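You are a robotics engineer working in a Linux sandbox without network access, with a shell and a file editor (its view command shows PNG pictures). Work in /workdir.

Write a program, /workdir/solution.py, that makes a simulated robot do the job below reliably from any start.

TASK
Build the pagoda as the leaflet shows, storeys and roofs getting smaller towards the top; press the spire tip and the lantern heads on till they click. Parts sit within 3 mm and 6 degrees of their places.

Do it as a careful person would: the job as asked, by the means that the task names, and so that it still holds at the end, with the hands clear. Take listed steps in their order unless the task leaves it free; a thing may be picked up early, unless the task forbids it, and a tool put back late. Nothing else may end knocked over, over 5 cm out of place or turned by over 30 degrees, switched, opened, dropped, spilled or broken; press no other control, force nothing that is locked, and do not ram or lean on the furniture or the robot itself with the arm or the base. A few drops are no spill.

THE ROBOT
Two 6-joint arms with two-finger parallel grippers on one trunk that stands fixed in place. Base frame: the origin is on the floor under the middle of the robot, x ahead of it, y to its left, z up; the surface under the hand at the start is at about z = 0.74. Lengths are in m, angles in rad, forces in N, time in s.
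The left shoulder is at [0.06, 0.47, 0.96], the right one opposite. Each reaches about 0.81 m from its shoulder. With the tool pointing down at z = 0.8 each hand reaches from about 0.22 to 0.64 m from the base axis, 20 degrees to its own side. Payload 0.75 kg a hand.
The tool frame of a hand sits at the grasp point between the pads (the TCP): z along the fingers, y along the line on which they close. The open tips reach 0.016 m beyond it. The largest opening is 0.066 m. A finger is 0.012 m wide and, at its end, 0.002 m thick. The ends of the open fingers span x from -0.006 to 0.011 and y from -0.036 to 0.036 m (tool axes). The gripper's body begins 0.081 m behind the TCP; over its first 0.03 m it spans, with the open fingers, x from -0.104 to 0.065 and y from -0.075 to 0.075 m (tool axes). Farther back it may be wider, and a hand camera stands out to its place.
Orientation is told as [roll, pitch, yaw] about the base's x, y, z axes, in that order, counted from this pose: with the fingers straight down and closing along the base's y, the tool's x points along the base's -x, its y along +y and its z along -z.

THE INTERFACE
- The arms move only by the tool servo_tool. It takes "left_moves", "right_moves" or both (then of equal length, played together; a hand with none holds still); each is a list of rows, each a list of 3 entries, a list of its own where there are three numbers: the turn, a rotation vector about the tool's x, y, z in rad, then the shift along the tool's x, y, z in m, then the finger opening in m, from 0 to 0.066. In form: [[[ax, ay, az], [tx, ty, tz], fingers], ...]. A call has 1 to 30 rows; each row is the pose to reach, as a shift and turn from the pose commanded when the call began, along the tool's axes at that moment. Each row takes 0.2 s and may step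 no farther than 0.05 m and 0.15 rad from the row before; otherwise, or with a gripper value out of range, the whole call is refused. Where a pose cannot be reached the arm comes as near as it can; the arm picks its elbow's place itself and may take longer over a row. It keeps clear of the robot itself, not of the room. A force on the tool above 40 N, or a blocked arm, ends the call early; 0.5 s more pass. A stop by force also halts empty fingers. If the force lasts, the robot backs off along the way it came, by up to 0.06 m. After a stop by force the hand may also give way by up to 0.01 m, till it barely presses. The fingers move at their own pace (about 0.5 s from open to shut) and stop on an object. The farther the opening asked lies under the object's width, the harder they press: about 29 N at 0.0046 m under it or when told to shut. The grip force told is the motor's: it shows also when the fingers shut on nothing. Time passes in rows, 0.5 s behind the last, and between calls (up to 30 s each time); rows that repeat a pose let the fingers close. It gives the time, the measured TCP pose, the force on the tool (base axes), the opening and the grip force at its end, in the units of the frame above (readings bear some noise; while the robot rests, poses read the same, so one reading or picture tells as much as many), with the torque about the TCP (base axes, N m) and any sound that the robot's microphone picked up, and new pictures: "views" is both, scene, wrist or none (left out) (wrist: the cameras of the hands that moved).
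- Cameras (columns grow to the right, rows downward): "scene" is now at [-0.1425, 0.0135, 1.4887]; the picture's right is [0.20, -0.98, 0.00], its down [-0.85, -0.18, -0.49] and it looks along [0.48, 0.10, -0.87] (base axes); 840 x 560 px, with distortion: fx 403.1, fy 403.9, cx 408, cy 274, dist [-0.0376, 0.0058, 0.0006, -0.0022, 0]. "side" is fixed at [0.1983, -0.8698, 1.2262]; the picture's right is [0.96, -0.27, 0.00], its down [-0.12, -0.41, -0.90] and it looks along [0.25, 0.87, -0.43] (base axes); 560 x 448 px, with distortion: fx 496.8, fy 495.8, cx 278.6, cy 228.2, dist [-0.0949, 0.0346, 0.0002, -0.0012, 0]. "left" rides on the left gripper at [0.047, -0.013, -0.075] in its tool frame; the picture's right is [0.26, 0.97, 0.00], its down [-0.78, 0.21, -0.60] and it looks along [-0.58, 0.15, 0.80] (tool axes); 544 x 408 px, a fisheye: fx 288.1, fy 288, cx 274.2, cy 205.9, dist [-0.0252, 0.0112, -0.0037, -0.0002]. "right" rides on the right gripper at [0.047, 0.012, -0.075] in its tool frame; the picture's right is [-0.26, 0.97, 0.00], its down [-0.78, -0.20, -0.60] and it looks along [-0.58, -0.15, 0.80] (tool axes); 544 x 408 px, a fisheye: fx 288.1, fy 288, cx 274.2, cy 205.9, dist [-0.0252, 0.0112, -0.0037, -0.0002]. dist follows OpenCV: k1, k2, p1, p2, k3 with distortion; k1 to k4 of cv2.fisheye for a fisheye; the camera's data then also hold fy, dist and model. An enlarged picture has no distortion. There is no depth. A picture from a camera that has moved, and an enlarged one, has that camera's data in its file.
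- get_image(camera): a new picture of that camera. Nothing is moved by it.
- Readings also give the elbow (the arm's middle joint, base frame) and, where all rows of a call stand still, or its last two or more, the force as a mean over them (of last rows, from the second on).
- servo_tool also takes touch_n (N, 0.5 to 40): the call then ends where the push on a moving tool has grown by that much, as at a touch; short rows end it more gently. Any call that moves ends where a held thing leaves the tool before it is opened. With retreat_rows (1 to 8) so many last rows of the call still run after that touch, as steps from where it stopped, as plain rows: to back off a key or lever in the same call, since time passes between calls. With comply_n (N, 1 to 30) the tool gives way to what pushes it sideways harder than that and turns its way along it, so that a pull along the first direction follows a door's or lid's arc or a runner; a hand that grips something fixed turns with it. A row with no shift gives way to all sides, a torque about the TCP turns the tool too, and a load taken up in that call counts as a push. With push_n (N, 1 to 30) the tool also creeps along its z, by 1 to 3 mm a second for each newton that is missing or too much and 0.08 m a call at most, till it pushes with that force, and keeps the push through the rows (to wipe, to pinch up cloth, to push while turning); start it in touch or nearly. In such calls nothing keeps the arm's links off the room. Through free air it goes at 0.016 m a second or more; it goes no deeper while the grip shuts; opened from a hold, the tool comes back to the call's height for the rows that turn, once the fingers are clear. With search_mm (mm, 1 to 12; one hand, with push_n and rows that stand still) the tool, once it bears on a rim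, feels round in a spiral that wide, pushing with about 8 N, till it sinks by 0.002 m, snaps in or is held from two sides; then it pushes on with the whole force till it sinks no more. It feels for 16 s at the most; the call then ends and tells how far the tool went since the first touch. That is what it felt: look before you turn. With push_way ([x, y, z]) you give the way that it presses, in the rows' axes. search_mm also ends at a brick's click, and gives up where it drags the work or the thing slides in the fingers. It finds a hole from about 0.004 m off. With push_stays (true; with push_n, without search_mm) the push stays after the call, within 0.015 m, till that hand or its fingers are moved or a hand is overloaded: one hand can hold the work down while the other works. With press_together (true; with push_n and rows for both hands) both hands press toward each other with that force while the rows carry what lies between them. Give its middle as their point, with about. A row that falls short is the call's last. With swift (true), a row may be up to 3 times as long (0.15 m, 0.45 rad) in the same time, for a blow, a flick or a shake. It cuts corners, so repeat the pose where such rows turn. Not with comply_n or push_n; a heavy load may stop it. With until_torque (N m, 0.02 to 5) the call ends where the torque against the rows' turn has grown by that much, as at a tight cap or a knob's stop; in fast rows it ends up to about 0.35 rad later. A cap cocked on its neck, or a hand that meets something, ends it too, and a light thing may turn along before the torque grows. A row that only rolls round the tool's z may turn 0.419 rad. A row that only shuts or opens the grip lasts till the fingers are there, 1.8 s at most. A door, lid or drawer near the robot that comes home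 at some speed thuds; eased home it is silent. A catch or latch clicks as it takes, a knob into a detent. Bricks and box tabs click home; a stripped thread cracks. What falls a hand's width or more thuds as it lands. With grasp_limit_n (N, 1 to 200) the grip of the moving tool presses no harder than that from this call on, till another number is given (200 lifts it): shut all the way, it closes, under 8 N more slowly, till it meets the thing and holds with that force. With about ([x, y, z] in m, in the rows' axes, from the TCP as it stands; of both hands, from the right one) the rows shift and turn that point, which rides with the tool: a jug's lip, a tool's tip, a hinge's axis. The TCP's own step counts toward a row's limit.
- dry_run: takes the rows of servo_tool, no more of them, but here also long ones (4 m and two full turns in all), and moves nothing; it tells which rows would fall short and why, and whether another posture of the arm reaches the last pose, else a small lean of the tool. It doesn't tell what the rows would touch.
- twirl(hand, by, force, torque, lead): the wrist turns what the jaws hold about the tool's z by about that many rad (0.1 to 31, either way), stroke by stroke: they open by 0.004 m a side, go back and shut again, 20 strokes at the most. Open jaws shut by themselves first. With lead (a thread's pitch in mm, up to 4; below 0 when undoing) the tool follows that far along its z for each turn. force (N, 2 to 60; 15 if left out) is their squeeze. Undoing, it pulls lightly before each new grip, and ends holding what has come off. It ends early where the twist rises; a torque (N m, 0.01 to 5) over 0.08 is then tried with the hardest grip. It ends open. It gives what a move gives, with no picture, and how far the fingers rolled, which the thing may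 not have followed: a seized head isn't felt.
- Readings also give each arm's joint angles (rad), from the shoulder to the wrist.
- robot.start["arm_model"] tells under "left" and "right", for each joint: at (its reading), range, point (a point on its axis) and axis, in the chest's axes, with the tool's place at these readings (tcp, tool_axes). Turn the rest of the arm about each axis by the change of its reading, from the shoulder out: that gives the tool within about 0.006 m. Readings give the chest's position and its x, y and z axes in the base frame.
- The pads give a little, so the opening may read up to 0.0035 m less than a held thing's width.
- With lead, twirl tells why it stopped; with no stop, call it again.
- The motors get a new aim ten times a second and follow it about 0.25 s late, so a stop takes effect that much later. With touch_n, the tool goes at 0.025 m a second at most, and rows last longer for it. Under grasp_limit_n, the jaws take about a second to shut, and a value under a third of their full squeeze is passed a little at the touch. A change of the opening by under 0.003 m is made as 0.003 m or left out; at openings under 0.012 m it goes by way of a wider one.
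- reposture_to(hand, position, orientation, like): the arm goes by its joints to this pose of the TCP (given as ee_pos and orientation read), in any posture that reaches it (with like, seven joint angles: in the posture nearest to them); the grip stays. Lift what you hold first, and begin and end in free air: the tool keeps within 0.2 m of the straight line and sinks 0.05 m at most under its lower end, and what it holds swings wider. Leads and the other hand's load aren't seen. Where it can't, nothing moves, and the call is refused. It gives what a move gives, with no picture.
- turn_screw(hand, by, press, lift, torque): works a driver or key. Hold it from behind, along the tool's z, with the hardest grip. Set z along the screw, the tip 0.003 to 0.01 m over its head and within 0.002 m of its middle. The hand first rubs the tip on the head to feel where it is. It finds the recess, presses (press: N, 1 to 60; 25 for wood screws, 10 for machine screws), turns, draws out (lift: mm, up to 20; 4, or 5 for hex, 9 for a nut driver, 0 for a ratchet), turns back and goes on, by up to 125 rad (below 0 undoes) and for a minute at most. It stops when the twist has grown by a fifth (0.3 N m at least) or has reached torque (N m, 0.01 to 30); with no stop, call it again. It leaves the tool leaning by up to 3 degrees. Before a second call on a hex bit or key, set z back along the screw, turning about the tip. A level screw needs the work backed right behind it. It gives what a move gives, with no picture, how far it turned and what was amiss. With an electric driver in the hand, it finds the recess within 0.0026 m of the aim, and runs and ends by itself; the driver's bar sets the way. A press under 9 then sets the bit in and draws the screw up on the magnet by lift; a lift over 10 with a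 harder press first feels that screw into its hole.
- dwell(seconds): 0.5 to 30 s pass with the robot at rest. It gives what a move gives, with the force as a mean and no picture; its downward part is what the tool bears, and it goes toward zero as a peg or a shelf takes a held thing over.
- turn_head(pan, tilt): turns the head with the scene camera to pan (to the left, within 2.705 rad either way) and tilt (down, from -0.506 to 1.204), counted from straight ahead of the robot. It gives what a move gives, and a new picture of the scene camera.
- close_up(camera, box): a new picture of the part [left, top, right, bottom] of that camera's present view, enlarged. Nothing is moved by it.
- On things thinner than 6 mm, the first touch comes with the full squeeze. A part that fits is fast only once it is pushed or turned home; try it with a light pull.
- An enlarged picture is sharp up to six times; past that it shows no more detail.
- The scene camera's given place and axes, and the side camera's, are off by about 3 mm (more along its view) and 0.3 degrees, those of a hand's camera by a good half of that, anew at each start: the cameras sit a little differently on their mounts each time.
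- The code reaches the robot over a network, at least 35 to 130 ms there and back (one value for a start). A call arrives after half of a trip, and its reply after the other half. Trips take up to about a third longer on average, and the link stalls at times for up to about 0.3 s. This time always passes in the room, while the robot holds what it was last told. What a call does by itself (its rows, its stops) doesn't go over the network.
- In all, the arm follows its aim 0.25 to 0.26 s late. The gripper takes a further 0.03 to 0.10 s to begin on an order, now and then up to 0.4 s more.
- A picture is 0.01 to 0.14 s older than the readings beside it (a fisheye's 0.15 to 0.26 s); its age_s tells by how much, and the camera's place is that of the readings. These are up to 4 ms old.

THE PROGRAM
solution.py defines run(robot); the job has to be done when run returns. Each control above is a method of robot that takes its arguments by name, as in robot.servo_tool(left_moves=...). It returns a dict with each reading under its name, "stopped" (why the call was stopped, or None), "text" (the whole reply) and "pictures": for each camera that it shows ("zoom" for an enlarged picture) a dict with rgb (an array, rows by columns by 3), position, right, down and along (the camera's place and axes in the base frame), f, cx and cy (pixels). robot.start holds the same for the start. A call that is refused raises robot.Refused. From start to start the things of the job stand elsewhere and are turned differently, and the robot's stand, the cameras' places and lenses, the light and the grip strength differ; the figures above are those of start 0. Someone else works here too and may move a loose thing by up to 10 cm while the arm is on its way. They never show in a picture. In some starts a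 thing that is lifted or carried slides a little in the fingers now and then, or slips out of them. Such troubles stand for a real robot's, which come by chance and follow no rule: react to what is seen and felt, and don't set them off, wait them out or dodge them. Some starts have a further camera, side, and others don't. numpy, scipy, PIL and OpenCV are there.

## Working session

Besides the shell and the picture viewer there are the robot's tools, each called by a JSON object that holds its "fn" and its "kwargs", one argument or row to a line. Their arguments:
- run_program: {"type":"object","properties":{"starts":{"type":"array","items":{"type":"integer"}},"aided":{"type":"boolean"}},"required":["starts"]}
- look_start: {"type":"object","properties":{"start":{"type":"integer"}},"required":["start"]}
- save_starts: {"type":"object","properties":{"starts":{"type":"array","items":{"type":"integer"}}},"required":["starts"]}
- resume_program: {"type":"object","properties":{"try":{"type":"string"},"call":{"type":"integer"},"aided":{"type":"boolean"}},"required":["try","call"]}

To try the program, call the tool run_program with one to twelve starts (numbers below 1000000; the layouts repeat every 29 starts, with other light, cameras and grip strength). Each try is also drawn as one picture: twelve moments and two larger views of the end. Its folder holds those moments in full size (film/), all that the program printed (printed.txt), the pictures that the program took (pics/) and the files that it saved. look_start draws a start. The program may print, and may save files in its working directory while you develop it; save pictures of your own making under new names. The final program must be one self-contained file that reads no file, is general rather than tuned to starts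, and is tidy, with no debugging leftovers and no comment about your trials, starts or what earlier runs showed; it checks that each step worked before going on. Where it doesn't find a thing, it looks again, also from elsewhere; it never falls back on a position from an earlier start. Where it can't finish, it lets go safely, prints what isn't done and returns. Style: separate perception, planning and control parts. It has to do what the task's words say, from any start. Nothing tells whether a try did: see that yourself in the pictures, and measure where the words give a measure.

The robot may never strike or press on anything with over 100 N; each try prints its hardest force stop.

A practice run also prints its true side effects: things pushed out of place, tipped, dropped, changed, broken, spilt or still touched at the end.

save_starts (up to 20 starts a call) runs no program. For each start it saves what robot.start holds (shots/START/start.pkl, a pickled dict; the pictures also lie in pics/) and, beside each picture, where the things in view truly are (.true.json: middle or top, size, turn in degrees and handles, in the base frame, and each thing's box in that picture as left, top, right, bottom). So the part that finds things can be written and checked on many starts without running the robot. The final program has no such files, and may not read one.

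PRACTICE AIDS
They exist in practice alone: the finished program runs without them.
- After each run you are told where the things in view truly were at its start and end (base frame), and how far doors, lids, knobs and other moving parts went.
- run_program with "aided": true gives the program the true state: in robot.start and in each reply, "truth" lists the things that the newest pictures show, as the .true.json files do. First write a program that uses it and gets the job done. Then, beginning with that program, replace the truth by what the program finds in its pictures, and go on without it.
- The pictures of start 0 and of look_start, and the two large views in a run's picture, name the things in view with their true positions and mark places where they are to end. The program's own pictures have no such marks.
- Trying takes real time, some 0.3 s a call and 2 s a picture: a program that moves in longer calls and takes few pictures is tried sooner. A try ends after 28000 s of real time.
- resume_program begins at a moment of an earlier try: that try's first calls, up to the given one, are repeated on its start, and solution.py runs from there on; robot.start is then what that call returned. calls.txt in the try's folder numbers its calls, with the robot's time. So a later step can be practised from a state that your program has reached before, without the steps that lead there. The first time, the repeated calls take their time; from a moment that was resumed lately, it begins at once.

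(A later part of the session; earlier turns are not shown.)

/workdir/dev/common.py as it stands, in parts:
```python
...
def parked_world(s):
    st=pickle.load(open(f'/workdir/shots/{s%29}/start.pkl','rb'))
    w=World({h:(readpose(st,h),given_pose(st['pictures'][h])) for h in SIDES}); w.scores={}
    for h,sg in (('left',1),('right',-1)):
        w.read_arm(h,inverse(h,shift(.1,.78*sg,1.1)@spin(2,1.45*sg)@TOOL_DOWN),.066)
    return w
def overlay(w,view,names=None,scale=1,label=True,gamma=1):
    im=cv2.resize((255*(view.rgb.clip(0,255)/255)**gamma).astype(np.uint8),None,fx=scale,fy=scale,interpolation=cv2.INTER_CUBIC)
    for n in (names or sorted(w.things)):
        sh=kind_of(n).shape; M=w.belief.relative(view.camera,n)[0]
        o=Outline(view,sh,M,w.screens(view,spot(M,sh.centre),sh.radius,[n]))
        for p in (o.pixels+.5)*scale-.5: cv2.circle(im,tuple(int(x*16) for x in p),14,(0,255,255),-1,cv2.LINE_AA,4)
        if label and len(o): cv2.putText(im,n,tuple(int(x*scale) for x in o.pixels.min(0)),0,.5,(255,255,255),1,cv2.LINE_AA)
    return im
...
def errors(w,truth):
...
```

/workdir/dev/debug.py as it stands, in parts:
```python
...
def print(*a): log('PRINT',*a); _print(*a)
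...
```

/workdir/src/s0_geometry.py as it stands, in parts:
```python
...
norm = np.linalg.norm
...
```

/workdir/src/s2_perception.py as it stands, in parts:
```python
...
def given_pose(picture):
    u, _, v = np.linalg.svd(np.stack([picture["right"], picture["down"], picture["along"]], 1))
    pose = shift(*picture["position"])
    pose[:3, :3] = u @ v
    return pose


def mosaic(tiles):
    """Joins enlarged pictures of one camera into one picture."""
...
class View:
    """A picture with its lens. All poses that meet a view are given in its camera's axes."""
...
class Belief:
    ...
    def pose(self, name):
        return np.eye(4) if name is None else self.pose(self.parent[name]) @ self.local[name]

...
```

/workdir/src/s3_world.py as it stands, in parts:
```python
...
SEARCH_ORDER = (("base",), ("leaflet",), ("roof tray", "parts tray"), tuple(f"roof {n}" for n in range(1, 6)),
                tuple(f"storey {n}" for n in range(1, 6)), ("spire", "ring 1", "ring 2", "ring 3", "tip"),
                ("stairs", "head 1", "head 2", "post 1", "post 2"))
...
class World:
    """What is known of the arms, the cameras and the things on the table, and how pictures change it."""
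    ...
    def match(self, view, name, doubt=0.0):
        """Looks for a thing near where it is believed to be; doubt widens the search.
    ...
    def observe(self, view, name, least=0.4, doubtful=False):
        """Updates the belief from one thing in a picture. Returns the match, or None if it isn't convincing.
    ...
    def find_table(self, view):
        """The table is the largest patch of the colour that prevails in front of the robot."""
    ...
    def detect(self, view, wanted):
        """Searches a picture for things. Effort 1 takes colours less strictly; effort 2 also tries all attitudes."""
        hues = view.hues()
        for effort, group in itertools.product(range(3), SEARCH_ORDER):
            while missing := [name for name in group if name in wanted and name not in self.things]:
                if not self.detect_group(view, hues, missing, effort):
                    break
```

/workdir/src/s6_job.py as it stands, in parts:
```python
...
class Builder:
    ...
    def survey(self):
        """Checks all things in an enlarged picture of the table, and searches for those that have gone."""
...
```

```bash
cd /workdir; cat src/s5_control.py
```

```text
# ======================================================================================================
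# Control
# ======================================================================================================

# How far each joint stays behind its aim after turning forwards, and backwards; refined while the arm works.
USUAL_LAG = np.array([[-5, 7, 4, -3, -3, -4], [5, 35, 14, 3, 2, 4]]) * 1e-3
STICKING = np.array([1.5, 1.0, 2.0, 3.0, 2.5, 4.0]) * 1e-3
RUN_UPS = np.array(list(itertools.product((-1, 1), repeat=6))) * np.array([8, 12, 10, 16, 18, 16]) * 1e-3
JOINT_STIFFNESS = np.array([70.0, 265.0, 227.0, 45.0, 65.0, 20.0])
# Forces: a touch, one that sets a part square, the most that a grip holds against, the most that is used.
TOUCH, SQUARING, SLIPPING, HARDEST = 5.5, 14.0, 12.5, 33.0


class Trouble(Exception):
    """Something isn't as believed. The cure is to back off and look again."""


def read_pose(reply, side):
    pose = shift(*reply[f"{side}_ee_pos"])
    pose[:3, :3] = Rotation.from_euler("xyz", reply[f"{side}_orientation"]).as_matrix()
    return pose @ TOOL_DOWN


class Arm:
    """Moves one arm. Its joints stick, so each is aimed beyond its goal by the lag it has in that direction."""

    def __init__(self, rig, side):
        self.rig, self.side, self.world = rig, side, rig.world
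        self.aim, self.grip = self.reading, 0.066
        self.lags, self.backwards = USUAL_LAG.copy(), np.zeros(6, int)

    @property
    def reading(self):
        return self.world.belief.readings[self.side]

    @property
    def tool(self):
        return self.world.pose(f"{self.side} hand")

    @property
    def force(self):
        """How hard the tool presses down; about 2 N of it are the joints' friction."""
        return self.rig.forces[self.side][2]

    @property
    def lag(self):
        return self.lags[self.backwards, range(6)]

    def reading_for(self, tool):
        belief = self.world.belief
        return inverse(self.side, tool @ invert(belief.local[f"{self.side} hand"])) - belief.offsets[self.side]

    def jacobian(self, point):
        return arm_jacobian(self.side, self.reading + self.world.belief.offsets[self.side], spot(self.tool, point))

    def error(self, goal, point):
        """The way from the tool to a goal, for a point on the tool, in the base's axes."""
        return np.r_[spot(goal, point) - spot(self.tool, point), untwist(goal @ invert(self.tool))[3:]]

    def send(self, aims, grips=(), rests=2):
        """Plays joint aims, then finger openings, then rows at rest."""
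        aims = list(densify(self.side, [self.aim, *aims], 0.035, 0.12)[1:])
        rows = [(aim, self.grip) for aim in aims] + [((aims or [self.aim])[-1], grip) for grip in grips]
        rows += rows[-1:] * rests
        for first in range(0, len(rows), 24):
            chunk, origin = rows[first:first + 24], invert(forward(self.side, self.aim))
            steps = [untwist(origin @ forward(self.side, aim)).tolist() for aim, _ in chunk]
            moves = [[step[3:], step[:3], float(grip)] for step, (_, grip) in zip(steps, chunk)]
            reply = self.rig.call("servo_tool", views="none", **{f"{self.side}_moves": moves})
            self.aim, self.grip = chunk[-1]
            self.heed(reply)

    def set_aim(self, aim):
        """A short move by the joints, which is more exact than rows are."""
        pose = forward(self.side, aim) @ TOOL_DOWN
        reply = self.rig.call("reposture_to", hand=self.side, position=pose[:3, 3].tolist(),
                              orientation=Rotation.from_matrix(pose[:3, :3]).as_euler("xyz").tolist(),
                              like=self.rig.joint_angles[self.side])
        self.aim = aim
        self.heed(reply)

    def heed(self, reply):
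        """A stop is trouble, unless it only tells that empty fingers have come off something they pressed on."""
        reason = reply["stopped"] or "out of reach" * ("out of reach" in reply["text"])
        if reason:
            self.aim = self.reading
            if self.world.held(self.side) or "left the tool" not in reason:
                raise Trouble(f"the {self.side} arm was stopped: {reason}")

    def aims_along(self, path):
        """Aims that lead through joint readings; a joint that turns back first takes up its slack."""
        aims, before, moved = [], self.reading, np.zeros(6, bool)
        for goal in path:
            moving = abs(goal - before) > STICKING
            self.backwards = np.where(moving, goal < before, self.backwards)
            if not aims:
                aims.append(self.aim + 0.8 * moving * (before - self.lag - self.aim))
            before, moved = np.where(moving, goal, before), moved | moving
            aims.append(np.where(moved, before - self.lag, self.aim))
        return aims

    def travel(self, goal):
        """Goes to joint angles by a way that is clear."""
        way = transit(self.world, self.side, goal, self.grip)
        if way is None:
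            raise Trouble(f"the {self.side} arm has no clear way")
        self.send(self.aims_along(self.reading_for(forward(self.side, densify(self.side, way, 0.03, 0.1)[1:]))))

    def line(self, *goals, stride=0.008):
        """Goes in straight lines."""
        poses = [self.tool]
        for goal in goals:
            start = poses[-1]
            way = untwist(invert(start) @ goal)
            count = int(max(norm(way[:3]) / stride, norm(way[3:]) / 0.05)) + 1
            poses += [start @ twist(way * (k + 1) / count) for k in range(count)]
        self.send(self.aims_along(self.reading_for(np.array(poses[1:]))))

    def fingers(self, *openings):
        self.send([], openings, rests=1)

    def step(self, goal, learning=0.0):
        """A short move to joint readings; in free air it can teach the lags."""
        moving = abs(goal - self.reading) > STICKING
        self.set_aim(self.aims_along([goal])[-1])
        self.lags[self.backwards, range(6)] += learning * moving * (self.reading - goal)
        self.lags = np.clip(self.lags, USUAL_LAG - 0.025, USUAL_LAG + 0.025)

    def approach(self, goal, point, onward, leeway):
        """Brings a point on the tool to its goal, ready to go on in the direction onward.

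        Joints that slide come to rest more evenly than joints that are nudged, so each trial takes a run-up.
        The first stops short, as the lags aren't known yet. A tool that has overshot isn't drawn back.
        """
        target, short = (self.reading_for(shift(*-way * onward) @ goal) for way in (0, 0.003))
        astray = norm(RUN_UPS @ self.jacobian(point)[:3].T - 0.009 * onward, axis=1)
        run_up = RUN_UPS[np.argmin(astray + 1.3 * np.maximum(0, np.sign(RUN_UPS) * (short - target)).sum(1))]
        self.step(short - run_up, 0.5)
        self.step(short, 0.9)
        for trial in range(6):
            if trial or norm(np.cross(self.error(goal, point)[:3], onward)) > 1.5 * leeway[0]:
                self.step(target - run_up, 0.5)
            self.step(target, 0.5)
            error = self.error(goal, point)
            if (abs(error) < leeway * (1 + 0.25 * trial)).all() or error[:3] @ onward < -0.002:
                break

    def bear_down(self, goal, point, force):
        """Adds this much downward force at a point on the tool, while the wrist steers that point over its goal."""
        reach, aside = self.jacobian(point)[:3], self.error(goal, point)[:2]
        aim = self.aim - force * reach[2] / JOINT_STIFFNESS
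        aim[3:5] += np.linalg.lstsq(reach[:2, 3:5], aside * min(0.6, 2 * MM / norm(aside)), rcond=0.1)[0]
        self.set_aim(aim)

    def lower(self, goal, point, firm, stride=0.004):
        """Goes down to the goal in short steps, or until something bears a firm push. Tells how far above it ends."""
        height, stuck = -self.error(goal, point)[2], 0
        while height > 1.2 * MM and stuck < 7 and self.force < firm + (0 if stuck else 4):
            if self.force > TOUCH:
                self.bear_down(goal, point, 2.5)
            else:
                self.step(self.reading_for(raised(goal, max(height - stride, 0) - stuck * MM)))
            before, height = height, -self.error(goal, point)[2]
            stuck = stuck + 1 if before - height < MM else 0
        return height

    def press(self, goal, point, most):
        """Pushes down towards the goal, harder and harder until it clicks, then on to set the part square.

        The push grows only while the point is over its goal. It ends if the point slips aside or sinks too deep.
        """
        held_firm, nearest = 0, np.inf
        for _ in range(40):
            error, clicked = self.error(goal, point), self.rig.task in self.rig.clicked
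            aside, firm = norm(error[:2]), self.force > (SQUARING if clicked else most)
            held_firm, nearest = held_firm + firm, min(nearest, aside)
            if held_firm > 2 or aside > nearest + 0.005 or error[2] > 0.003 * clicked:
                break
            self.bear_down(goal, point, 0.0 if firm or aside > 1.2 * MM else 3.0)
        for _ in range(8):
            if self.force > 1.5 * TOUCH:
                self.bear_down(goal, point, -min(0.4 * self.force, 7.0))

    def relax(self):
        """Takes the load off the joints without moving."""
        self.set_aim(self.reading - self.lags.mean(0))


class Rig:
    """The robot, with the world as its readings and pictures tell it. A click counts for the part named by task."""

    def __init__(self, robot):
        self.robot, start = robot, robot.start
        self.joint_angles, self.forces = {}, {}
        self.task, self.clicked, self.thudded = None, set(), False
        self.world = World({side: (read_pose(start, side), given_pose(start["pictures"][side])) for side in SIDES})
        self.take(start)
        self.arms = {side: Arm(self, side) for side in SIDES}
        self.views = {side: View(side, start["pictures"][side]) for side in SIDES}

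    def take(self, reply):
        for side in SIDES:
            if f"{side}_ee_pos" in reply:
                self.world.read_arm(side, inverse(side, read_pose(reply, side)), reply[f"{side}_grip_width"])
                self.joint_angles[side] = list(reply[f"{side}_joint angles"])
                self.forces[side] = reply[f"{side}_ft_force"]
        heard = reply["text"].partition("heard:")[2].partition("\n")[0]
        if "click" in heard or "snap" in heard:
            self.clicked.add(self.task)
        self.thudded |= "thud" in heard
        return reply

    def call(self, control, **arguments):
        try:
            return self.take(getattr(self.robot, control)(**arguments))
        except self.robot.Refused as refusal:
            raise Trouble(f"{control} was refused: {refusal}") from refusal

    def picture(self, camera):
        self.views[camera] = View(camera, self.call("get_image", camera=camera)["pictures"][camera])
        return self.views[camera]

    def close_up(self, camera, points, columns=1, rows=1):
        """An enlarged picture, in so many tiles, of the part of a camera's view that holds these points."""
        wide = self.views[camera]
        pixels = np.clip(wide.pixels(apply(invert(self.world.pose(camera)), points)), 0, wide.size)
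        low, high, count = pixels.min(0), pixels.max(0), np.array([columns, rows])
        aspect = np.array([1.0, 2 / 3 if camera == "scene" else 1.0])
        size = np.minimum(aspect * max(100, (((high - low) / count + 12) / aspect).max()), wide.size)
        tiles = []
        for index in itertools.product(range(columns), range(rows)):
            corner = np.clip(low + (high - low) * (np.array(index) + 0.5) / count - size / 2, 0, wide.size - size)
            box = [int(value) for value in np.r_[corner, corner + size]]
            tiles.append(self.call("close_up", camera=camera, box=box)["pictures"]["zoom"])
        return View(camera, mosaic(tiles))
```

```bash
cd /workdir; cat src/s6_job.py
```

```text
# ======================================================================================================
# The job
# ======================================================================================================

EVERYTHING = sum(SEARCH_ORDER, ())
MOST_FAILURES, MOST_TURNS = 9, 32


def leeway(kind, across, upright):
    """How exactly a part is to be placed, along and about the base's axes."""
    return np.array([across * MM, across * MM, upright * MM, DEG, DEG, (4 if kind.folds == ROUND else 0.5) * DEG])


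class Builder:
    """Works through the leaflet: finds each part, brings it to its seat, and checks that it sits."""

    def __init__(self, robot):
        self.rig = Rig(robot)
        self.world, self.arms, self.steps = self.rig.world, self.rig.arms, leaflet_steps()
        self.failures, self.turns = Counter(), Counter()
        self.tried, self.waiting = set(), {}
        self.unsure, self.regrip, self.skew = False, False, 0.0

    def build(self):
        self.attempt(self.begin)
        while self.next_step():
            while step := self.next_step():
                self.turns[step.part] += 1
                if not self.attempt(self.advance, step):
                    self.failures[step.part] += 1
                    self.regrip = True
                if self.unsure or self.rig.thudded:
                    self.attempt(self.recover)
            self.attempt(self.recover)

    def attempt(self, action, *arguments):
        try:
            action(*arguments)
        except Trouble as trouble:
            print(f"Trouble: {trouble}.")
            self.unsure = True
            return False
        return True

    def next_step(self):
        """The first step that is neither done, nor given up, nor behind one that was."""
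        blocked = set()
        for step in self.steps:
            if step.part not in self.world.seated:
                if (self.failures[step.part] < MOST_FAILURES and self.turns[step.part] < MOST_TURNS
                        and step.below not in blocked):
                    return step
                blocked.add(step.part)
        return None

    def finish(self):
        """Lets go of what is still held, clears the hands away and tells how the job stands."""
        for side in SIDES:
            self.attempt(self.let_go, side)
            self.attempt(self.park, side)
        undone = [step.part for step in self.steps if step.part not in self.world.seated]
        print("Not done: " + ", ".join(undone) + "." if undone else "The pagoda is built.")

    # ---- Looking ----

    def begin(self):
        for side in SIDES:
            self.world.calibrate(self.rig.views[side])
            self.arms[side].relax()
            self.park(side)
        picture = self.rig.call("turn_head", pan=0.15, tilt=0.9)["pictures"]["scene"]
        self.world.belief.local["scene"] = given_pose(picture)
        self.rig.views["scene"] = View("scene", picture)
        self.world.find_table(self.rig.views["scene"])
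        self.world.detect(self.rig.views["scene"], ["base", "leaflet"])
        self.survey()

    def park(self, side):
        """Takes an arm out of the way; one that holds a part waits over the place it took it from."""
        goal = self.waiting[side] if self.world.held(side) else PARKED[side]
        if abs(self.world.joints(side) - goal).max() > 0.15:
            self.arms[side].travel(goal)

    def survey(self):
        """Checks all things in an enlarged picture of the table, and searches for those that have gone."""
        world = self.world
        (near, right), (far, left) = world.table
        corners = np.array([[x, y, TABLE] for x in (near, min(far, near + 0.65)) for y in (right, left)])
        view = self.rig.close_up("scene", corners, 3, 2)
        if "base" in world.things and not world.observe(view, "base", doubtful=True):
            world.relocate_base(view)
        for _ in range(6):
            gone = self.forget(world.update(view)[1])
            for step in self.steps:
                if step.part in self.tried - world.things and {"base", step.below} <= world.things:
                    if world.suppose(view, step.part, raised(seat_pose(world, step), 0.003)):
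                        self.judge(step)
            if not gone:
                break
        world.detect(view, EVERYTHING)
        self.unsure = self.rig.thudded = False

    def forget(self, missing):
        """Drops the missing things from the world, but none that is held or bears another."""
        bearing = {name for step in self.steps if self.world.mounted(step.part) for name in (step.support, step.below)}
        gone = missing - bearing - {"base"} - {self.world.held(side) for side in SIDES}
        self.world.things -= gone
        self.world.seated -= gone
        return gone

    def recover(self):
        for side, arm in self.arms.items():
            name = self.world.held(side)
            arm.relax()
            if name and not self.holds(side, name):
                self.give_up_hold(arm, name)
            self.park(side)
        self.survey()

    def give_up_hold(self, arm, name):
        """A part has slipped. If the fingers have caught some end of it, they set it back; else they rise from it."""
        try:
            if self.world.opening[arm.side] > 0.002:
                self.set_back(arm, name)
        finally:
            self.world.belief.attach(name, None)
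            self.world.things.remove(name)
            self.skew = 0.0
        arm.line(raised(arm.tool, HOVER))

    def search(self, step):
        """Looks for a part from above with the hands' cameras, on its seat as well as on the table."""
        world, name = self.world, step.part
        around = world.pose(name if name in world.belief.slot else "scene")[:3, 3]
        for side, tool in lookouts(world, around)[:12]:
            self.park(SIDES[side == "left"])
            self.arms[side].grip = 0.066
            self.arms[side].travel(inverse(side, tool))
            view = self.rig.picture(side)
            world.update(view)
            world.detect(view, [name, "base"])
            if {name, "base"} <= world.things:
                return
        world.mirages.clear()
        self.failures[name] += 2
        raise Trouble(f"the {name} can't be found")

    def look(self, side, *needed):
        """Looks with a hand's camera. A needed part that lies otherwise than believed is taken in as it lies."""
        world, view = self.world, self.rig.picture(side)
        seen, missing = world.update(view, doubtful=(*needed, "base"))
        self.unsure |= any(world.loose(name) and name not in FIXTURES for name in missing)
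        for name in sorted(set(needed) - seen):
            if world.loose(name) and name != "base" and not world.reconsider(view, name):
                world.dismiss(name)
            raise Trouble(f"the {name} isn't as it was")

    def look_closely(self, side, name, below):
        """An enlarged look at a small part and at what lies under it."""
        world, kind = self.world, kind_of(name)
        if kind.shape.radius < 0.035:
            points = np.vstack([apply(raised(world.pose(name), -drop), kind.shape.corners) for drop in (0, below)])
            view = self.rig.close_up(side, points)
            world.update(view, doubtful=[name])
            if kind.knob and world.mounted(name):
                world.reconsider(view, name, 54)

    def holds(self, side, name):
        return -0.004 < self.world.opening[side] - kind_of(name).width < 0.002 + 0.04 * abs(self.skew)

    # ---- Handling ----

    def advance(self, step):
        """Does the next thing that brings a part nearer to its seat."""
        world, name = self.world, step.part
        self.rig.task = name
        for side in SIDES:
            if world.held(side) not in (None, name):
                return self.let_go(side)
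        if not {name, "base"} <= world.things:
            return self.search(step)
        if name in self.tried and step.clicks and world.loose(name) and self.on_pin(step):
            world.belief.attach(name, "base")
        if world.mounted(name):
            return self.press_home(step)
        route = plan(world, self.steps, step, wary=self.failures[name] > 0 if world.loose(name) else self.regrip)
        if route is None:
            if world.loose(name):
                world.dismiss(name)
            raise Trouble(f"no grip brings the {name} to its seat")
        return self.follow(route)

    def follow(self, route):
        take, put, last = route.first_leg()
        self.park(SIDES[put.side == "left"])
        if take:
            return self.pick(route.name, take, route.skew)
        return self.mount(route.step, put) if last else self.put_down(route.name, put)

    def pick(self, name, hold, skew):
        world, arm, kind = self.world, self.arms[hold.side], kind_of(name)
        grip = invert(world.pose(name)) @ hold.pose @ hold.grip

        def tool(back):
            return world.pose(name) @ grip @ shift(z=-back)

        back = standoff(kind, grip)
        arm.grip = hold.opening
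        arm.travel(inverse(arm.side, tool(back)))
        for _ in range(3):
            self.look(arm.side, name)
            if self.failures[name] and world.reconsider(self.rig.views[arm.side], name):
                return
            if norm(arm.error(tool(back), PINCH)[:3]) < 0.008:
                break
            arm.line(tool(back))
        above = back - 0.026
        arm.line(tool(above + 0.008))
        self.look(arm.side, name)
        arm.approach(tool(above), PINCH, tool(0)[:3, 2], leeway(kind, 1.0, 2.0))
        for _ in range(3):
            arm.step(arm.reading_for(tool(0)))
            if (abs(arm.error(tool(0), PINCH)) < leeway(kind, 1.5, 1.2) * [1, 1, 1, 2, 2, 3]).all():
                break
        arm.relax()
        arm.fingers(*np.arange(hold.opening - 0.004, kind.width - 0.005, -0.004), 0, 0)
        self.skew = skew
        if not self.holds(arm.side, name):
            self.skew = 0.0
            arm.fingers(hold.opening)
            arm.line(tool(back))
            raise Trouble(f"the fingers didn't close on the {name}")
        world.grasp(arm.side, name, grip)
        self.rig.clicked.discard(name)
        self.regrip = bool(skew)
        self.waiting[arm.side] = inverse(arm.side, raised(arm.tool, HOVER))
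        arm.line(raised(arm.tool, HOVER))
        if skew:
            world.belief.loosen(name, world.on_floor(name, 3, 3, 1, 2, 2, abs(skew) / DEG))
            self.look(arm.side, name)

    def release(self, arm, name, opening):
        grip, self.skew = invert(self.world.belief.local[name]), 0.0
        arm.relax()
        self.world.belief.attach(name, None)
        arm.fingers(*np.arange(self.world.opening[arm.side] + 0.001, opening, 0.004), opening)
        arm.line(arm.tool @ shift(z=-standoff(kind_of(name), grip)), stride=0.006)

    def let_go(self, side):
        """Sets a held part down on a free place or, failing that, where it was taken from."""
        arm, name = self.arms[side], self.world.held(side)
        for step in self.steps:
            if step.part == name:
                route = Route(self.world, step, aside=True, wary=True)
                if not (route.legs and self.attempt(self.follow, route)) and self.world.held(side):
                    self.set_back(arm, name)

    def set_back(self, arm, name):
        self.park(arm.side)
        arm.lower(raised(arm.tool, -2 * HOVER), PINCH, TOUCH)
        self.release(arm, name, min(self.world.opening[arm.side] + 0.008, 0.066))

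    def put_down(self, name, hold):
        world, arm = self.world, self.arms[hold.side]
        pose = hold.pose @ hold.grip @ world.belief.local[name]

        def tool(height):
            return raised(pose, height) @ invert(world.belief.local[name])

        arm.travel(inverse(arm.side, tool(HOVER)))
        self.look(arm.side, name)
        arm.line(tool(0.007))
        arm.lower(tool(-0.008), PINCH, TOUCH)
        self.release(arm, name, hold.opening)
        world.rest_on_floor(name)
        self.unsure |= self.regrip
        self.look(arm.side, name)

    def mount(self, step, hold):
        """Sets the held part into or onto its seat and lets go."""
        world, arm, name, kind = self.world, self.arms[hold.side], step.part, kind_of(step.part)
        turn = hold.grip @ world.belief.local[name]

        def tool(height, aside=(0, 0)):
            return shift(*aside, height) @ seat_pose(world, step) @ turn @ invert(world.belief.local[name])

        if step.support in ("post 1", "post 2", "spire"):
            self.take_as_seated(next(other for other in self.steps if other.part == step.support))
        hover = step.depth + 0.02
        arm.travel(inverse(arm.side, viewpoint(world, self.rig.views[arm.side], tool(hover), step.below)))
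        self.look(arm.side, name, step.below)
        self.look_closely(arm.side, step.support, 0)
        arm.line(tool(hover), tool(step.depth + 0.01))
        self.tried.add(name)
        for attempt in range(8):
            self.look(arm.side, name)
            self.look_closely(arm.side, name, 0.02)
            foot, spiral = world.belief.local[name][:3, 3], np.array([np.cos(2.4 * attempt), np.sin(2.4 * attempt)])
            aside = lean_offset(world, step) + 0.4 * plumb_offset(world, step) + 0.45 * MM * np.sqrt(attempt) * spiral
            if attempt and step.clicks:
                # A part that may be on its pin stays low: lifted farther, it would pull its support out.
                arm.step(arm.reading_for(tool(step.depth + 0.002, aside)))
            else:
                arm.approach(tool(step.depth + (0.0045 if step.clicks else 0.002), aside), foot, -UP,
                             leeway(kind, 0.4, 1))
            if step.clicks:
                height = arm.lower(tool(-0.004, aside), foot, 7, 0.003) - 0.004
            else:
                height = arm.lower(tool(step.depth - 0.0055, aside), foot, 7) + step.depth - 0.0055
            if height < step.depth - (0.002 if step.clicks else 0.004):
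                break
            arm.step(arm.reading_for(raised(arm.tool, 0.004 if step.clicks else 0.008)))
        else:
            raise Trouble(f"the {name} doesn't go on")
        if step.clicks:
            self.attempt(arm.press, tool(MM, aside - lean_offset(world, step)), foot, SLIPPING)
        else:
            arm.lower(tool(-0.004, aside - lean_offset(world, step) + 0.6 * plumb_offset(world, step)), foot, 7)
        self.release(arm, name, hold.opening)
        self.check_seat(arm.side, step)

    def check_seat(self, side, step):
        world, name = self.world, step.part
        world.belief.attach(name, "base")
        if name in self.rig.clicked:
            world.belief.local[name] = invert(world.pose("base")) @ seat_pose(world, step)
        world.belief.loosen(name, spread(1, 1, 1 if name in self.rig.clicked else 2, 3, 3, 1))
        seen = world.update(self.rig.picture(side), doubtful=[name])[0]
        if name not in seen and not world.reconsider(self.rig.views[side], name, 54):
            world.things.remove(name)
            raise Trouble(f"the {name} isn't on its seat")
        self.look_closely(side, name, 0)
        self.judge(step)
        if not world.mounted(name):
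            raise Trouble(f"the {name} doesn't sit right")

    def misfit(self, step):
        """How far a part is aside of and above its seat, and by what angle it leans."""
        pose = invert(seat_pose(self.world, step)) @ self.world.pose(step.part)
        return norm(pose[:2, 3]), pose[2, 3], np.arccos(min(pose[2, 2], 1))

    def on_pin(self, step):
        aside, height, tilt = self.misfit(step)
        return aside < 0.012 and -0.004 < height < step.depth + 0.001 and tilt < 45 * DEG

    def judge(self, step):
        """Takes a part as seated, as still to be pressed, or as one that has to be set in anew."""
        name, clicked, (aside, height, tilt) = step.part, step.part in self.rig.clicked, self.misfit(step)
        share = 0.75 if self.failures[name] < 2 else 1.0
        if (max(height / 0.004, tilt / (6 * DEG)) < share and aside < 0.003 * (share if step.clicks else 1)
                and (clicked or not step.clicks)):
            self.take_as_seated(step)
        elif not (step.clicks and self.on_pin(step)):
            self.world.belief.attach(name, None)

    def take_as_seated(self, step):
        seat, quantum = seat_pose(self.world, step), 2 * np.pi / kind_of(step.part).folds
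        turn = invert(seat) @ self.world.pose(step.part)
        self.world.seat(step.part, step.support, seat @ spin(2, round(np.arctan2(turn[1, 0], turn[0, 0]) / quantum) * quantum))

    def press_home(self, step):
        """Takes the knob of a part on its pin between the fingertips, which sets it straight, and presses on it."""
        world, name = self.world, step.part
        holds = pressing_holds(world, step)
        if not holds:
            raise Trouble(f"no hand can press on the {name}")
        hold = holds[self.failures[name] // 2 % len(holds)]
        arm = self.arms[hold.side]

        def tool(height):
            return raised(pressing_pose(world, step), height) @ hold.grip

        self.park(SIDES[hold.side == "left"])
        arm.grip = hold.opening
        arm.travel(inverse(arm.side, tool(0.022)))
        self.look(arm.side, name)
        self.look_closely(arm.side, name, 0.01)
        arm.line(tool(0.009))
        arm.approach(tool(0), FINGERTIPS, -UP, leeway(kind_of(name), 0.6, 1))
        arm.relax()
        arm.fingers(0.016, 0.011, 0.0065, 0.0065)
        self.attempt(arm.press, shift(*seat_pose(world, step)[:3, 3] - 0.003 * UP) @ hold.grip, FINGERTIPS, HARDEST)
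        arm.relax()
        arm.fingers(0.011, 0.015, hold.opening)
        arm.line(raised(arm.tool, 0.025), stride=0.006)
        self.check_seat(arm.side, step)
        if name not in world.seated:
            raise Trouble(f"the {name} " + ("leans" if name in self.rig.clicked else "didn't click"))


def run(robot):
    builder = Builder(robot)
    try:
        builder.build()
    finally:
        builder.finish()
```

```bash
cd /workdir; cat dev/debug.py; cat dev/common.py; cat dev/t1.py; cat dev/lg.sh; cat dev/ng.py; cat dev/ed.py
```

```text
# ---------------- dev hooks ----------------
import pickle, time, os, traceback, copy
np.seterr(all='ignore'); np.set_printoptions(precision=2,suppress=True,linewidth=200)
LOG=open('log.txt','w'); T0=time.time(); N=[0]; LOOK=[0]; TRUTH=[None]; CALLS=[]; MATCH={}; NOBS=[0]
def log(*a):
    LOG.write(f'[{N[0]:4d} {time.time()-T0:5.0f}] '+' '.join(str(x) for x in a)+'\n'); LOG.flush()
_print=print
def print(*a): log('PRINT',*a); _print(*a)
def wrap(cls,name):
    def deco(f):
        old=getattr(cls,name); setattr(cls,name,lambda self,*a,**k:f(old,self,*a,**k))
    return deco
TN={'pagoda base':'base','stone stairs':'stairs','spire':'spire','spire ring':'ring'}
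for i,o in enumerate('first second third fourth fifth'.split()): TN[o+' storey']=f'storey {i+1}'; TN[o+' roof']=f'roof {i+1}'
@wrap(Rig,'call')
def _(old,s,control,**k):
    N[0]+=1; t=time.time(); r=old(s,control,**k)
    if r.get('truth'): TRUTH[0]=r['truth']
    if control in('servo_tool','reposture_to'):
        side=k.get('hand') or ('left' if 'left_moves' in k else 'right')
        CALLS.append(dict(n=N[0],side=side,rows=len(k.get(side+'_moves',[])),q=s.world.belief.readings[side].copy(),F=r[side+'_ft_force'],Fm=r.get(side+'_mean force'),w=r[side+'_grip_width'],t=r['time'],dt=time.time()-t))
        s.reply=r
    extra=[l for l in r['text'].split('\n') if not l.startswith(('time','left_','right_','chest','head pan','left joints','right joints','truth')) and len(l)<400 and control in('servo_tool','reposture_to') and l.strip()]
    if r['stopped'] or extra: log('REPLY',r['stopped'],extra)
    return r
@wrap(Arm,'send')
def _(old,s,*a,**k):
    try: old(s,*a,**k)
    finally: CALLS[-1].update(aim=s.aim.copy(),back=s.backwards.copy())
@wrap(Arm,'set_aim')
def _(old,s,*a,**k):
    try: old(s,*a,**k)
    finally: CALLS[-1].update(aim=s.aim.copy(),back=s.backwards.copy())
def overlay(w,view,scale):
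    im=cv2.resize(view.rgb.clip(0,255).astype(np.uint8),None,fx=scale,fy=scale,interpolation=cv2.INTER_CUBIC)
    for n in sorted(w.things):
        for p in (w.outline(view,n).pixels+.5)*scale-.5: cv2.circle(im,tuple(int(x*16) for x in p),14,(0,255,255) if MATCH.get(n) else (255,0,255),-1,cv2.LINE_AA,4)
    return im
@wrap(World,'observe')
def _(old,s,view,name,*a,**k):
    NOBS[0]+=1
    before=s.belief.relative(view.camera,name)[0]; m=old(s,view,name,*a,**k); MATCH[name]=m
    if m: m.moved=norm(spot(m.pose,kind_of(name).shape.centre)-spot(before,kind_of(name).shape.centre))*1e3
    return m
def snapshot(w): return copy.deepcopy((w.belief.__dict__,w.things,w.table,w.opening,w.last_seen_from))
@wrap(World,'update')
def _(old,s,view,*a,**k):
    MATCH.clear(); NOBS[0]=0; LOOK[0]+=1; pre=snapshot(s); t=time.process_time(); r=old(s,view,*a,**k)
    log(f'  look{LOOK[0]} {view.camera} f{view.focal[0]:.0f} {time.process_time()-t:.1f}s x{NOBS[0]//max(1,len(MATCH))}:',', '.join(f'{n} {m.support:.2f}/{m.count}/{m.moved:.1f}/s{m.surprise:.0f}' if m else n+' NO' for n,m in MATCH.items()),'MISSING' if r[1] else '',r[1] or '')
    v=copy.copy(view); v._grain={}; v.image=v.glare=None; v.rgb=cv2.imencode('.png',view.rgb.clip(0,255).round().astype(np.uint8))[1]
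    pickle.dump(dict(view=v.__dict__,pre=pre,post=snapshot(s),truth=TRUTH[0],n=N[0],args=(a,k)),open(f'look{LOOK[0]}.pkl','wb'))
    return r
def truth_error(w,name):
    c=spot(w.pose(name),kind_of(name).shape.centre); ts=[t for t in TRUTH[0] or () if TN.get(t['name'])==(name if not name.startswith('ring') else 'ring')]
    if not ts: return None
    t=min(ts,key=lambda t:norm(c-t['centre'])); M=w.pose(name); f=kind_of(name).folds
    return short(np.r_[(c-t['centre'])*1e3,0 if f==ROUND else (np.degrees(np.arctan2(M[1,0],M[0,0]))-t['yaw']+180/f)%(360/f)-180/f]),t['tilt']
def desc(h):
    T=h.pose@h.grip; return f'{h.side} {(T[:3,3]*1e3).round()} lean{np.degrees(np.arccos(np.clip(-T[2,2],-1,1))):.0f} o{h.opening*1e3:.0f} q{inverse(h.side,T)}'
def dump_state(s):
    pickle.dump((snapshot(s.world),{h:(a.aim,a.grip,a.lags,a.backwards) for h,a in s.arms.items()},{c:dict(v.__dict__,rgb=None,image=None,glare=None,_grain={}) for c,v in s.rig.views.items()},(s.failures,s.rig.clicked,s.waiting,s.world.seated,s.tried)),open(f'state{N[0]}.pkl','wb'))
@wrap(Builder,'press_home')
def _(old,s,step):
    log('PRESS',step.part); dump_state(s); old(s,step)
@wrap(Builder,'search')
def _(old,s,step):
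    log('SEARCH',step.part); dump_state(s); old(s,step)
@wrap(Builder,'judge')
def _(old,s,step):
    log('  seat',step.part,short(untwist(invert(seat_pose(s.world,step))@s.world.pose(step.part))[:3]*1e3),'tilt %.1f'%np.degrees(np.arccos(min(1,s.world.pose(step.part)[2,2]))),'truth err',truth_error(s.world,step.part))
    old(s,step)
for nm in ('pick','put_down','mount'):
    def f(old,s,x,hold,*a,nm=nm):
        name=getattr(x,'part',x); log(nm.upper(),name,desc(hold),*['skew %.0f'%(v/DEG) for v in a if v]); dump_state(s)
        old(s,x,hold,*a)
    wrap(Builder,nm)(f)
U=np.array([1e3]*3+[1/DEG]*3)
def short(v,d=1): return '['+' '.join(f'{x:.{d}f}' for x in v)+']'
@wrap(Arm,'approach')
def _(old,s,goal,point,*a):
    tr=[]; st=s.step
    def step(*a): st(*a); tr.append(s.error(goal,point)*U)
    s.step=step
    try: old(s,goal,point,*a)
    finally: del s.step; log('  approach up',*[short(t[:3]) for t in tr if abs(t[2])<4.5],'n',len(tr),'tilt',short(tr[-1][3:]) if tr else '')
@wrap(Arm,'lower')
def _(old,s,goal,point,*a,**k):
    tr=[]; st=s.set_aim
    def step(*a): st(*a); tr.append(short(s.error(goal,point)[:3]*1e3)+str(round(s.rig.reply[s.side+'_ft_force'][2])))
    s.set_aim=step
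    try: h=old(s,goal,point,*a,**k)
    finally: del s.set_aim; log('  lower',*tr,'tilt',short((s.error(goal,point)*U)[3:]))
    return h
@wrap(World,'grasp')
def _(old,s,side,name,grip):
    g=s.pose(name)@grip; T=s.pose(side+' hand'); log('  grasp w%.1f'%((s.opening[side]-kind_of(name).width)*1e3),short(untwist(invert(g@shift(*PINCH))@T@shift(*PINCH))*U)); old(s,side,name,grip)
@wrap(Arm,'press')
def _(old,s,goal,point,*b):
    tr=[]; st=s.set_aim
    def send(*a,**k): st(*a,**k); tr.append(short(-s.error(goal,point)[:3]*1e3)+str(round(s.force))+'*'*(s.rig.task in s.rig.clicked))
    s.set_aim=send
    try: old(s,goal,point,*b)
    finally: del s.set_aim; log('  press w%.1f'%(s.world.opening[s.side]*1e3),*tr)
@wrap(World,'reconsider')
def _(old,s,view,name,*a):
    before=s.pose(name); t=time.process_time(); r=old(s,view,name,*a)
    if r: log('  RECONSIDERED',name,view.camera,short(spot(s.pose(name),kind_of(name).shape.centre)*1e3,0),'tilt %.0f -> %.0f'%tuple(np.degrees(np.arccos(np.clip([before[2,2],s.pose(name)[2,2]],-1,1)))),'%.2f'%(MATCH[name].support if MATCH.get(name) else 0))
    return r
@wrap(World,'enter')
def _(old,s,view,name,*a):
    old(s,view,name,*a); m=MATCH.get(name)
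    if N[0]>13 or not m or m.support<.65 or (s.pose(name)[2,2]<.99 and name!='tip'): log('  ENTER',name,view.camera,short(spot(s.pose(name),kind_of(name).shape.centre)*1e3,0),'tilt %.0f'%np.degrees(np.arccos(np.clip(s.pose(name)[2,2],-1,1))),'%.2f'%(m.support if m else 0))
@wrap(Builder,'survey')
def _(old,s,*a,**k):
    t=time.process_time(); old(s,*a,**k); log('SURVEY missing',[n for n in EVERYTHING if n not in s.world.things],f'{time.process_time()-t:.0f}s')
RECOVERS=[0]
@wrap(Builder,'recover')
def _(old,s,*a,**k):
    RECOVERS[0]+=1; log('RECOVER'); dump_state(s)
    if RECOVERS[0]>MAX_RECOVER: raise SystemError('too many recoveries')
    old(s,*a,**k)
def restore(b,path):
    snap,arms,views,*more=pickle.load(open(path,'rb')); w=b.world
    if more: b.failures,b.rig.clicked,b.waiting,w.seated,b.tried=(*more[0],set())[:5]; b.failures=Counter(b.failures)
    w.belief.__dict__,w.things,w.table,op,w.last_seen_from=snap
    b.rig.take(b.rig.robot.start)
    for h,a in b.arms.items(): a.aim,a.grip,a.lags,a.backwards=arms[h]
    for c,d in views.items(): v=View.__new__(View); v.__dict__=d; v.glare=np.zeros((4,4),np.uint8); b.rig.views[c]=v
def run(robot):
    try:
        if RESUME: robot.start['pictures']=pickle.load(open('/workdir/shots/0/start.pkl','rb'))['pictures']
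        b=Builder(robot)
        if RESUME: restore(b,RESUME); b.begin=lambda:None; N[0]=int(RESUME.split('state')[-1][:-4])
        if SKIP: b.steps=[x for x in b.steps if not x.part.startswith(SKIP)]
        if STOP_AT: b.steps=b.steps[:[s.part for s in b.steps].index(STOP_AT)+1]
        globals().get('SETUP',lambda b:0)(b)
        b.build(); b.finish()
    except BaseException: print(traceback.format_exc()[-900:])
    pickle.dump(CALLS,open('calls.pkl','wb')); print(f'calls {N[0]} looks {LOOK[0]} real {time.time()-T0:.0f}s cpu {time.process_time():.0f}s')
import pickle,sys,time,glob,os
for f in sorted(glob.glob('/workdir/src/s[0-9]_*.py')): exec(compile(open(f).read(),f,'exec'))
np.set_printoptions(precision=3,suppress=True,linewidth=180)
def readpose(r,h):
    M=shift(*r[h+'_ee_pos']); M[:3,:3]=Rotation.from_euler('xyz',r[h+'_orientation']).as_matrix(); return M@TOOL_DOWN
def parked_world(s):
    st=pickle.load(open(f'/workdir/shots/{s%29}/start.pkl','rb'))
    w=World({h:(readpose(st,h),given_pose(st['pictures'][h])) for h in SIDES}); w.scores={}
    for h,sg in (('left',1),('right',-1)):
        w.read_arm(h,inverse(h,shift(.1,.78*sg,1.1)@spin(2,1.45*sg)@TOOL_DOWN),.066)
    return w
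def overlay(w,view,names=None,scale=1,label=True,gamma=1):
    im=cv2.resize((255*(view.rgb.clip(0,255)/255)**gamma).astype(np.uint8),None,fx=scale,fy=scale,interpolation=cv2.INTER_CUBIC)
    for n in (names or sorted(w.things)):
        sh=kind_of(n).shape; M=w.belief.relative(view.camera,n)[0]
        o=Outline(view,sh,M,w.screens(view,spot(M,sh.centre),sh.radius,[n]))
        for p in (o.pixels+.5)*scale-.5: cv2.circle(im,tuple(int(x*16) for x in p),14,(0,255,255),-1,cv2.LINE_AA,4)
        if label and len(o): cv2.putText(im,n,tuple(int(x*scale) for x in o.pixels.min(0)),0,.5,(255,255,255),1,cv2.LINE_AA)
    return im
def load_survey(s):
    d=pickle.load(open(f'../runs/010_start{s}/survey.pkl','rb')); w=parked_world(s)
    w.belief.__dict__,w.things=pickle.load(open(f'w{s}.pkl','rb'))
    return d,w,View('scene',mosaic(d['tiles']))
def crop(w,v,name=None,point=None,half=50,scale=4,names=None,dots=True):
    p=v.pixels(spot(w.belief.relative(v.camera,name)[0],kind_of(name).shape.centre) if point is None else spot(invert(w.pose(v.camera)),np.array(point)))
    x,y=(p-half).astype(int); A=np.array([[scale,0,-scale*x+(scale-1)/2],[0,scale,-scale*y+(scale-1)/2]],float)
    im=cv2.warpAffine(v.rgb.clip(0,255).astype(np.uint8),A,(2*half*scale,)*2,flags=cv2.INTER_CUBIC)
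    for n in (names or ([name] if name else sorted(w.things))) if dots else ():
        sh=kind_of(n).shape; M=w.belief.relative(v.camera,n)[0]
        o=Outline(v,sh,M,w.screens(v,spot(M,sh.centre),sh.radius,[n]))
        for q in o.pixels@A[:,:2]+A[:,2]: cv2.circle(im,tuple(int(x*16) for x in q),20,(0,255,255),-1,cv2.LINE_AA,4)
    return im
def save(ims,cols,name='x'):
    h=max(i.shape[0] for i in ims); wd=max(i.shape[1] for i in ims)
    ims=[np.pad(i,((0,h-i.shape[0]),(0,wd-i.shape[1]),(0,0))) for i in ims]; ims+=[ims[0]*0]*(-len(ims)%cols)
    cv2.imwrite(f'/workdir/pics/{name}.png',np.vstack([np.hstack(ims[i:i+cols]) for i in range(0,len(ims),cols)])[:,:,::-1])
TN={'pagoda base':'base','stone stairs':'stairs','spire':'spire','spire ring':'ring'}
for i,o in enumerate('first second third fourth fifth'.split()): TN[o+' storey']=f'storey {i+1}'; TN[o+' roof']=f'roof {i+1}'
def errors(w,truth):
    out={}
    for t in truth:
        n=TN.get(t['name'])
        if n is None: continue
        c=[m for m in w.things if m==n or (n=='ring' and m.startswith('ring'))]
        if not c: continue
        e=[(spot(w.pose(m),kind_of(m).shape.centre)-t['centre'])*1e3 for m in c]; k=int(np.argmin(norm(e,axis=1))); M=w.pose(c[k]); f=kind_of(c[k]).folds
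        out[c[k]]=np.r_[e[k],0 if f==ROUND else (np.degrees(np.arctan2(M[1,0],M[0,0]))-t['yaw']+180/f)%(360/f)-180/f]
    return out
def load_look(run,k,when='post'):
    d=pickle.load(open(glob.glob(f'/workdir/runs/{run}*')[0]+f'/look{k}.pkl','rb'))
    w=parked_world(0); w.belief.__dict__,w.things,w.table,op,w.last_seen_from=d[when]
    for h in SIDES: w.opening[h]=op[h]; w.hands[h]=hand_shape(op[h])
    v=View.__new__(View); v.__dict__=d['view']; v.rgb=cv2.imdecode(v.rgb,1).astype(np.float32); v.image=cv2.GaussianBlur(np.sqrt(v.rgb+10),(0,0),.7)
    v.glare=(cv2.GaussianBlur(v.rgb.min(2),(0,0),2)>240).astype(np.uint8)
    return w,v,d
from common import *
ALL=sum(SEARCH_ORDER,())
for s in map(int,sys.argv[1:]):
    d=pickle.load(open(f'../runs/010_start{s}/survey.pkl','rb')); w=parked_world(s); t0=time.time()
    w.belief.local['scene']=given_pose(d['scene'])
    v=View('scene',mosaic(d['tiles'])); v0=View('scene',d['scene'])
    w.find_table(v0); w.detect(v0,['base','leaflet']); w.observe(v,'base'); w.detect(v,ALL)
    print(s,round(time.time()-t0,1),w.table.ravel(),'missing',[n for n in ALL if n not in w.things],{k:round(float(x),2) for k,x in w.scores.items() if x<.72})
    cv2.imwrite(f'../pics/d{s}.png',overlay(w,v)[:900,200:2200,::-1])
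    pickle.dump((w.belief.__dict__,w.things),open(f'w{s}.pkl','wb'))
    e=errors(w,d['truth']); E=np.array(list(e.values())); m=np.median(E,0); print('   median',m,'outliers',{k:x.round(1).tolist() for k,x in e.items() if norm(x[:2]-m[:2])>2 or abs(x[3])>1.5})
#!/bin/bash
# lg.sh run [width] [regex]
grep -v "look[0-9]* " /workdir/runs/$1/log.txt | grep -E "${3:-.}" | cut -c1-${2:-300}
# ng.py run state part : why no grip
exec(open('/workdir/dev/common.py').read())
def load_state(run,n):
    snap,arms,views,more=pickle.load(open(glob.glob(f'/workdir/runs/{run}')[0]+f'/state{n}.pkl','rb'))
    w=parked_world(0); w.belief.__dict__,w.things,w.table,op,w.last_seen_from=snap
    for h in SIDES: w.opening[h]=op[h]; w.hands[h]=hand_shape(op[h])
    return w
if __name__=='__main__':
    w=load_state(sys.argv[1],sys.argv[2]); name=sys.argv[3].replace('_',' ')
    step=[s for s in leaflet_steps() if s.part==name][0]
    t=time.time(); r=Route(w,step); print('cost',r.cost,r.legs,time.time()-t)
    P=w.pose(name); print(name,P[:3,3],np.degrees(np.arctan2(P[1,0],P[0,0])),'base',w.pose('base')[:3,3])
    for n in sorted(w.things):
        d=norm(w.pose(n)[:2,3]-P[:2,3])
        if d<.15: print('  near',n,d.round(3),w.pose(n)[:3,3],np.degrees(np.arctan2(w.pose(n)[1,0],w.pose(n)[0,0])).round())
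    for st in (0,1):
        pose=r.poses[st]; lift=r.lifts.get(st,HOVER); pc=r.posture_costs(pose[None],lift)[0]
        print('state',st,'final',r.costs[st].min(1),'posture',pc.min((1,2)))
        names=['table']+[n for n in w.things if n!=name]+['self','body']
        for hand,side in enumerate(SIDES):
            idx=np.argsort(pc[hand].ravel())[:6]
            for i in idx:
                c=pc[hand].ravel()[i]
                if not np.isfinite(c): break
                T=pose@r.local.reshape(-1,4,4)[i]
                out=[]
                for o in (11,6):
                    g=gaps(w,side,inverse(side,T[None]),hand_probes(min(r.kind.width+o*MM,.066)),[name],[(r.kind.shape,pose)])[0]
                    out.append({n:round(x*1e3,1) for n,x in zip(names,g) if x<.004})
                print('   ',side,round(float(c),1),'lean',np.degrees(np.arccos(-T[2,2])).round(),inverse(side,T).round(2),out)
def sub(f,a,b):
    f='/workdir/'+f; s=open(f).read(); assert s.count(a)==1,(f,a,s.count(a)); open(f,'w').write(s.replace(a,b))
def between(f,a,b,new):
    f='/workdir/'+f; s=open(f).read(); assert s.count(a)==1,(f,a,s.count(a)); i=s.index(a); j=s.index(b,i+1) if b else len(s); open(f,'w').write(s[:i]+new+s[j:])
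S0,S1,S2,S3,S4,S5,S6='src/s0_geometry.py src/s1_models.py src/s2_perception.py src/s3_world.py src/s4_planning.py src/s5_control.py src/s6_job.py'.split(); DBG='dev/debug.py'
```

```bash
cd /workdir/dev; cat > t1.py <<'EOF'
from common import *
ALL=sum(SEARCH_ORDER,())
oe=World.enter
def enter(s,view,name,*a):
    oe(s,view,name,*a); m=s.match(view,name)[0]; t=np.degrees(np.arccos(np.clip(s.pose(name)[2,2],-1,1)))
    if (m and m.support<.72) or (t>8 and name!='tip'): s.scores[name]=(round(m.support,2) if m else 0,round(t))
World.enter=enter
for s in map(int,sys.argv[1:]):
    d=pickle.load(open(f'../runs/010_start{s}/survey.pkl','rb')); w=parked_world(s); t0=time.time()
    w.belief.local['scene']=given_pose(d['scene'])
    v=View('scene',mosaic(d['tiles'])); v0=View('scene',d['scene'])
    w.find_table(v0); w.detect(v0,['base','leaflet']); w.observe(v,'base'); w.detect(v,ALL)
    print(s,round(time.time()-t0,1),w.table.ravel(),'missing',[n for n in ALL if n not in w.things],w.scores,'tip tilt',np.degrees(np.arccos(w.pose('tip')[2,2])).round())
    cv2.imwrite(f'../pics/d{s}.png',overlay(w,v)[:900,200:2200,::-1])
    pickle.dump((w.belief.__dict__,w.things),open(f'w{s}.pkl','wb'))
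    e=errors(w,d['truth']); E=np.array(list(e.values())); m=np.median(E,0); print('   median',m,'outliers',{k:x.round(1).tolist() for k,x in e.items() if norm(x[:2]-m[:2])>2 or abs(x[3])>1.5})
EOF
(OMP_NUM_THREADS=1 python -W ignore t1.py 1 3 5 8 9 > /tmp/a.txt 2>&1 &  OMP_NUM_THREADS=1 python -W ignore t1.py 12 14 24 26 28 > /tmp/b.txt 2>&1; wait); cat /tmp/a.txt /tmp/b.txt | sed 's/np.float32//g'
```

```text
1 32.5 [ 0.22  -0.58   0.995  0.71 ] missing [] {} tip tilt 90.0
   median [-4.711 -5.085  0.009 -0.164] outliers {}
3 28.1 [ 0.24  -0.525  0.995  0.775] missing [] {'tip': ((0.62), 90)} tip tilt 90.0
   median [-0.972  0.012  0.008 -0.023] outliers {'roof 1': [-3.6, -0.9, 1.6, 0.0], 'roof 3': [-3.3, -1.3, 0.9, -0.2], 'roof 4': [-3.1, -1.5, 1.6, -0.4], 'roof 5': [-2.8, -1.0, 0.6, -0.0]}
5 60.4 [ 0.235 -0.53   0.995  0.76 ] missing [] {'tip': ((0.53), 90)} tip tilt 90.0
   median [-5.182 -5.556  0.01  -0.03 ] outliers {'base': [-3.0, -4.8, 0.0, 0.3], 'roof 3': [-5.9, -7.5, 1.0, -0.3]}
8 27.4 [ 0.21  -0.37   0.995  0.93 ] missing [] {'tip': ((0.63), 90)} tip tilt 90.0
   median [-6.803  2.25   0.003  0.198] outliers {'storey 1': [-6.0, 4.6, -0.0, -0.1], 'roof 1': [-11.7, 2.2, 1.1, 0.4], 'storey 2': [-4.5, 2.1, -0.0, 0.2], 'roof 2': [-10.4, 1.2, 1.6, 0.3], 'roof 3': [-12.9, 0.7, 1.5, 0.6], 'roof 4': [-12.2, 0.6, 2.4, 1.4], 'roof 5': [-11.1, 0.8, 0.4, 0.3]}
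9 30.4 [ 0.24  -0.525  0.995  0.765] missing [] {'tip': ((0.67), 90)} tip tilt 90.0
   median [-4.845 -2.015  0.011  0.   ] outliers {'roof 1': [-7.2, -3.7, 1.4, -0.0], 'roof 3': [-9.2, -5.0, 1.9, 0.0]}
12 34.7 [ 0.23  -0.375  0.995  0.935] missing [] {'tip': ((0.71), 90)} tip tilt 90.0
   median [ 2.58   1.107 -0.006  0.021] outliers {'roof 1': [4.4, 2.6, -3.0, 0.1], 'roof 3': [3.6, 3.0, -3.8, 0.5], 'roof 4': [1.0, -0.3, 0.1, 0.0], 'roof 5': [3.1, 3.1, -4.4, 0.0]}
14 26.2 [ 0.24  -0.48   0.995  0.815] missing [] {} tip tilt 90.0
   median [-1.027 -3.598  0.01   0.   ] outliers {'roof 1': [-2.5, -4.9, 1.2, -0.0], 'roof 3': [-2.6, -5.1, 1.5, -0.0]}
24 24.9 [ 0.215 -0.48   0.995  0.81 ] missing [] {'roof tray': ((0.68), 0), 'head 2': ((0.71), 0)} tip tilt 90.0
   median [-1.274 -3.925  0.006  0.247] outliers {'roof 1': [-5.6, -5.2, 0.8, 0.0], 'roof 2': [-5.9, -6.2, 1.3, 0.6], 'roof 3': [-8.2, -7.0, 0.7, -0.1], 'roof 4': [-6.4, -7.1, 1.7, 1.8], 'roof 5': [-5.9, -7.1, -0.5, 0.3], 'spire': [1.1, -3.9, -0.1, 0.0], 'ring 3': [1.2, -4.6, 0.0, 0.0]}
26 24.4 [ 0.245 -0.48   0.995  0.82 ] missing [] {} tip tilt 90.0
   median [ 0.168 -1.506  0.008  0.003] outliers {'roof 3': [-1.4, -3.4, 1.1, 0.4]}
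28 26.9 [ 0.29  -0.575  0.995  0.71 ] missing [] {'roof tray': ((0.72), 0), 'post 2': ((0.7), 0)} tip tilt 90.0
   median [-1.804 -3.676  0.011  0.038] outliers {'roof 1': [-5.1, -4.6, 1.6, 0.0], 'roof 2': [-4.0, -4.5, 1.2, -0.5], 'roof 3': [-4.6, -5.0, 0.4, 0.1], 'roof 4': [-3.8, -5.7, 1.0, 0.5], 'roof 5': [-4.3, -5.0, 0.7, -0.4]}
```

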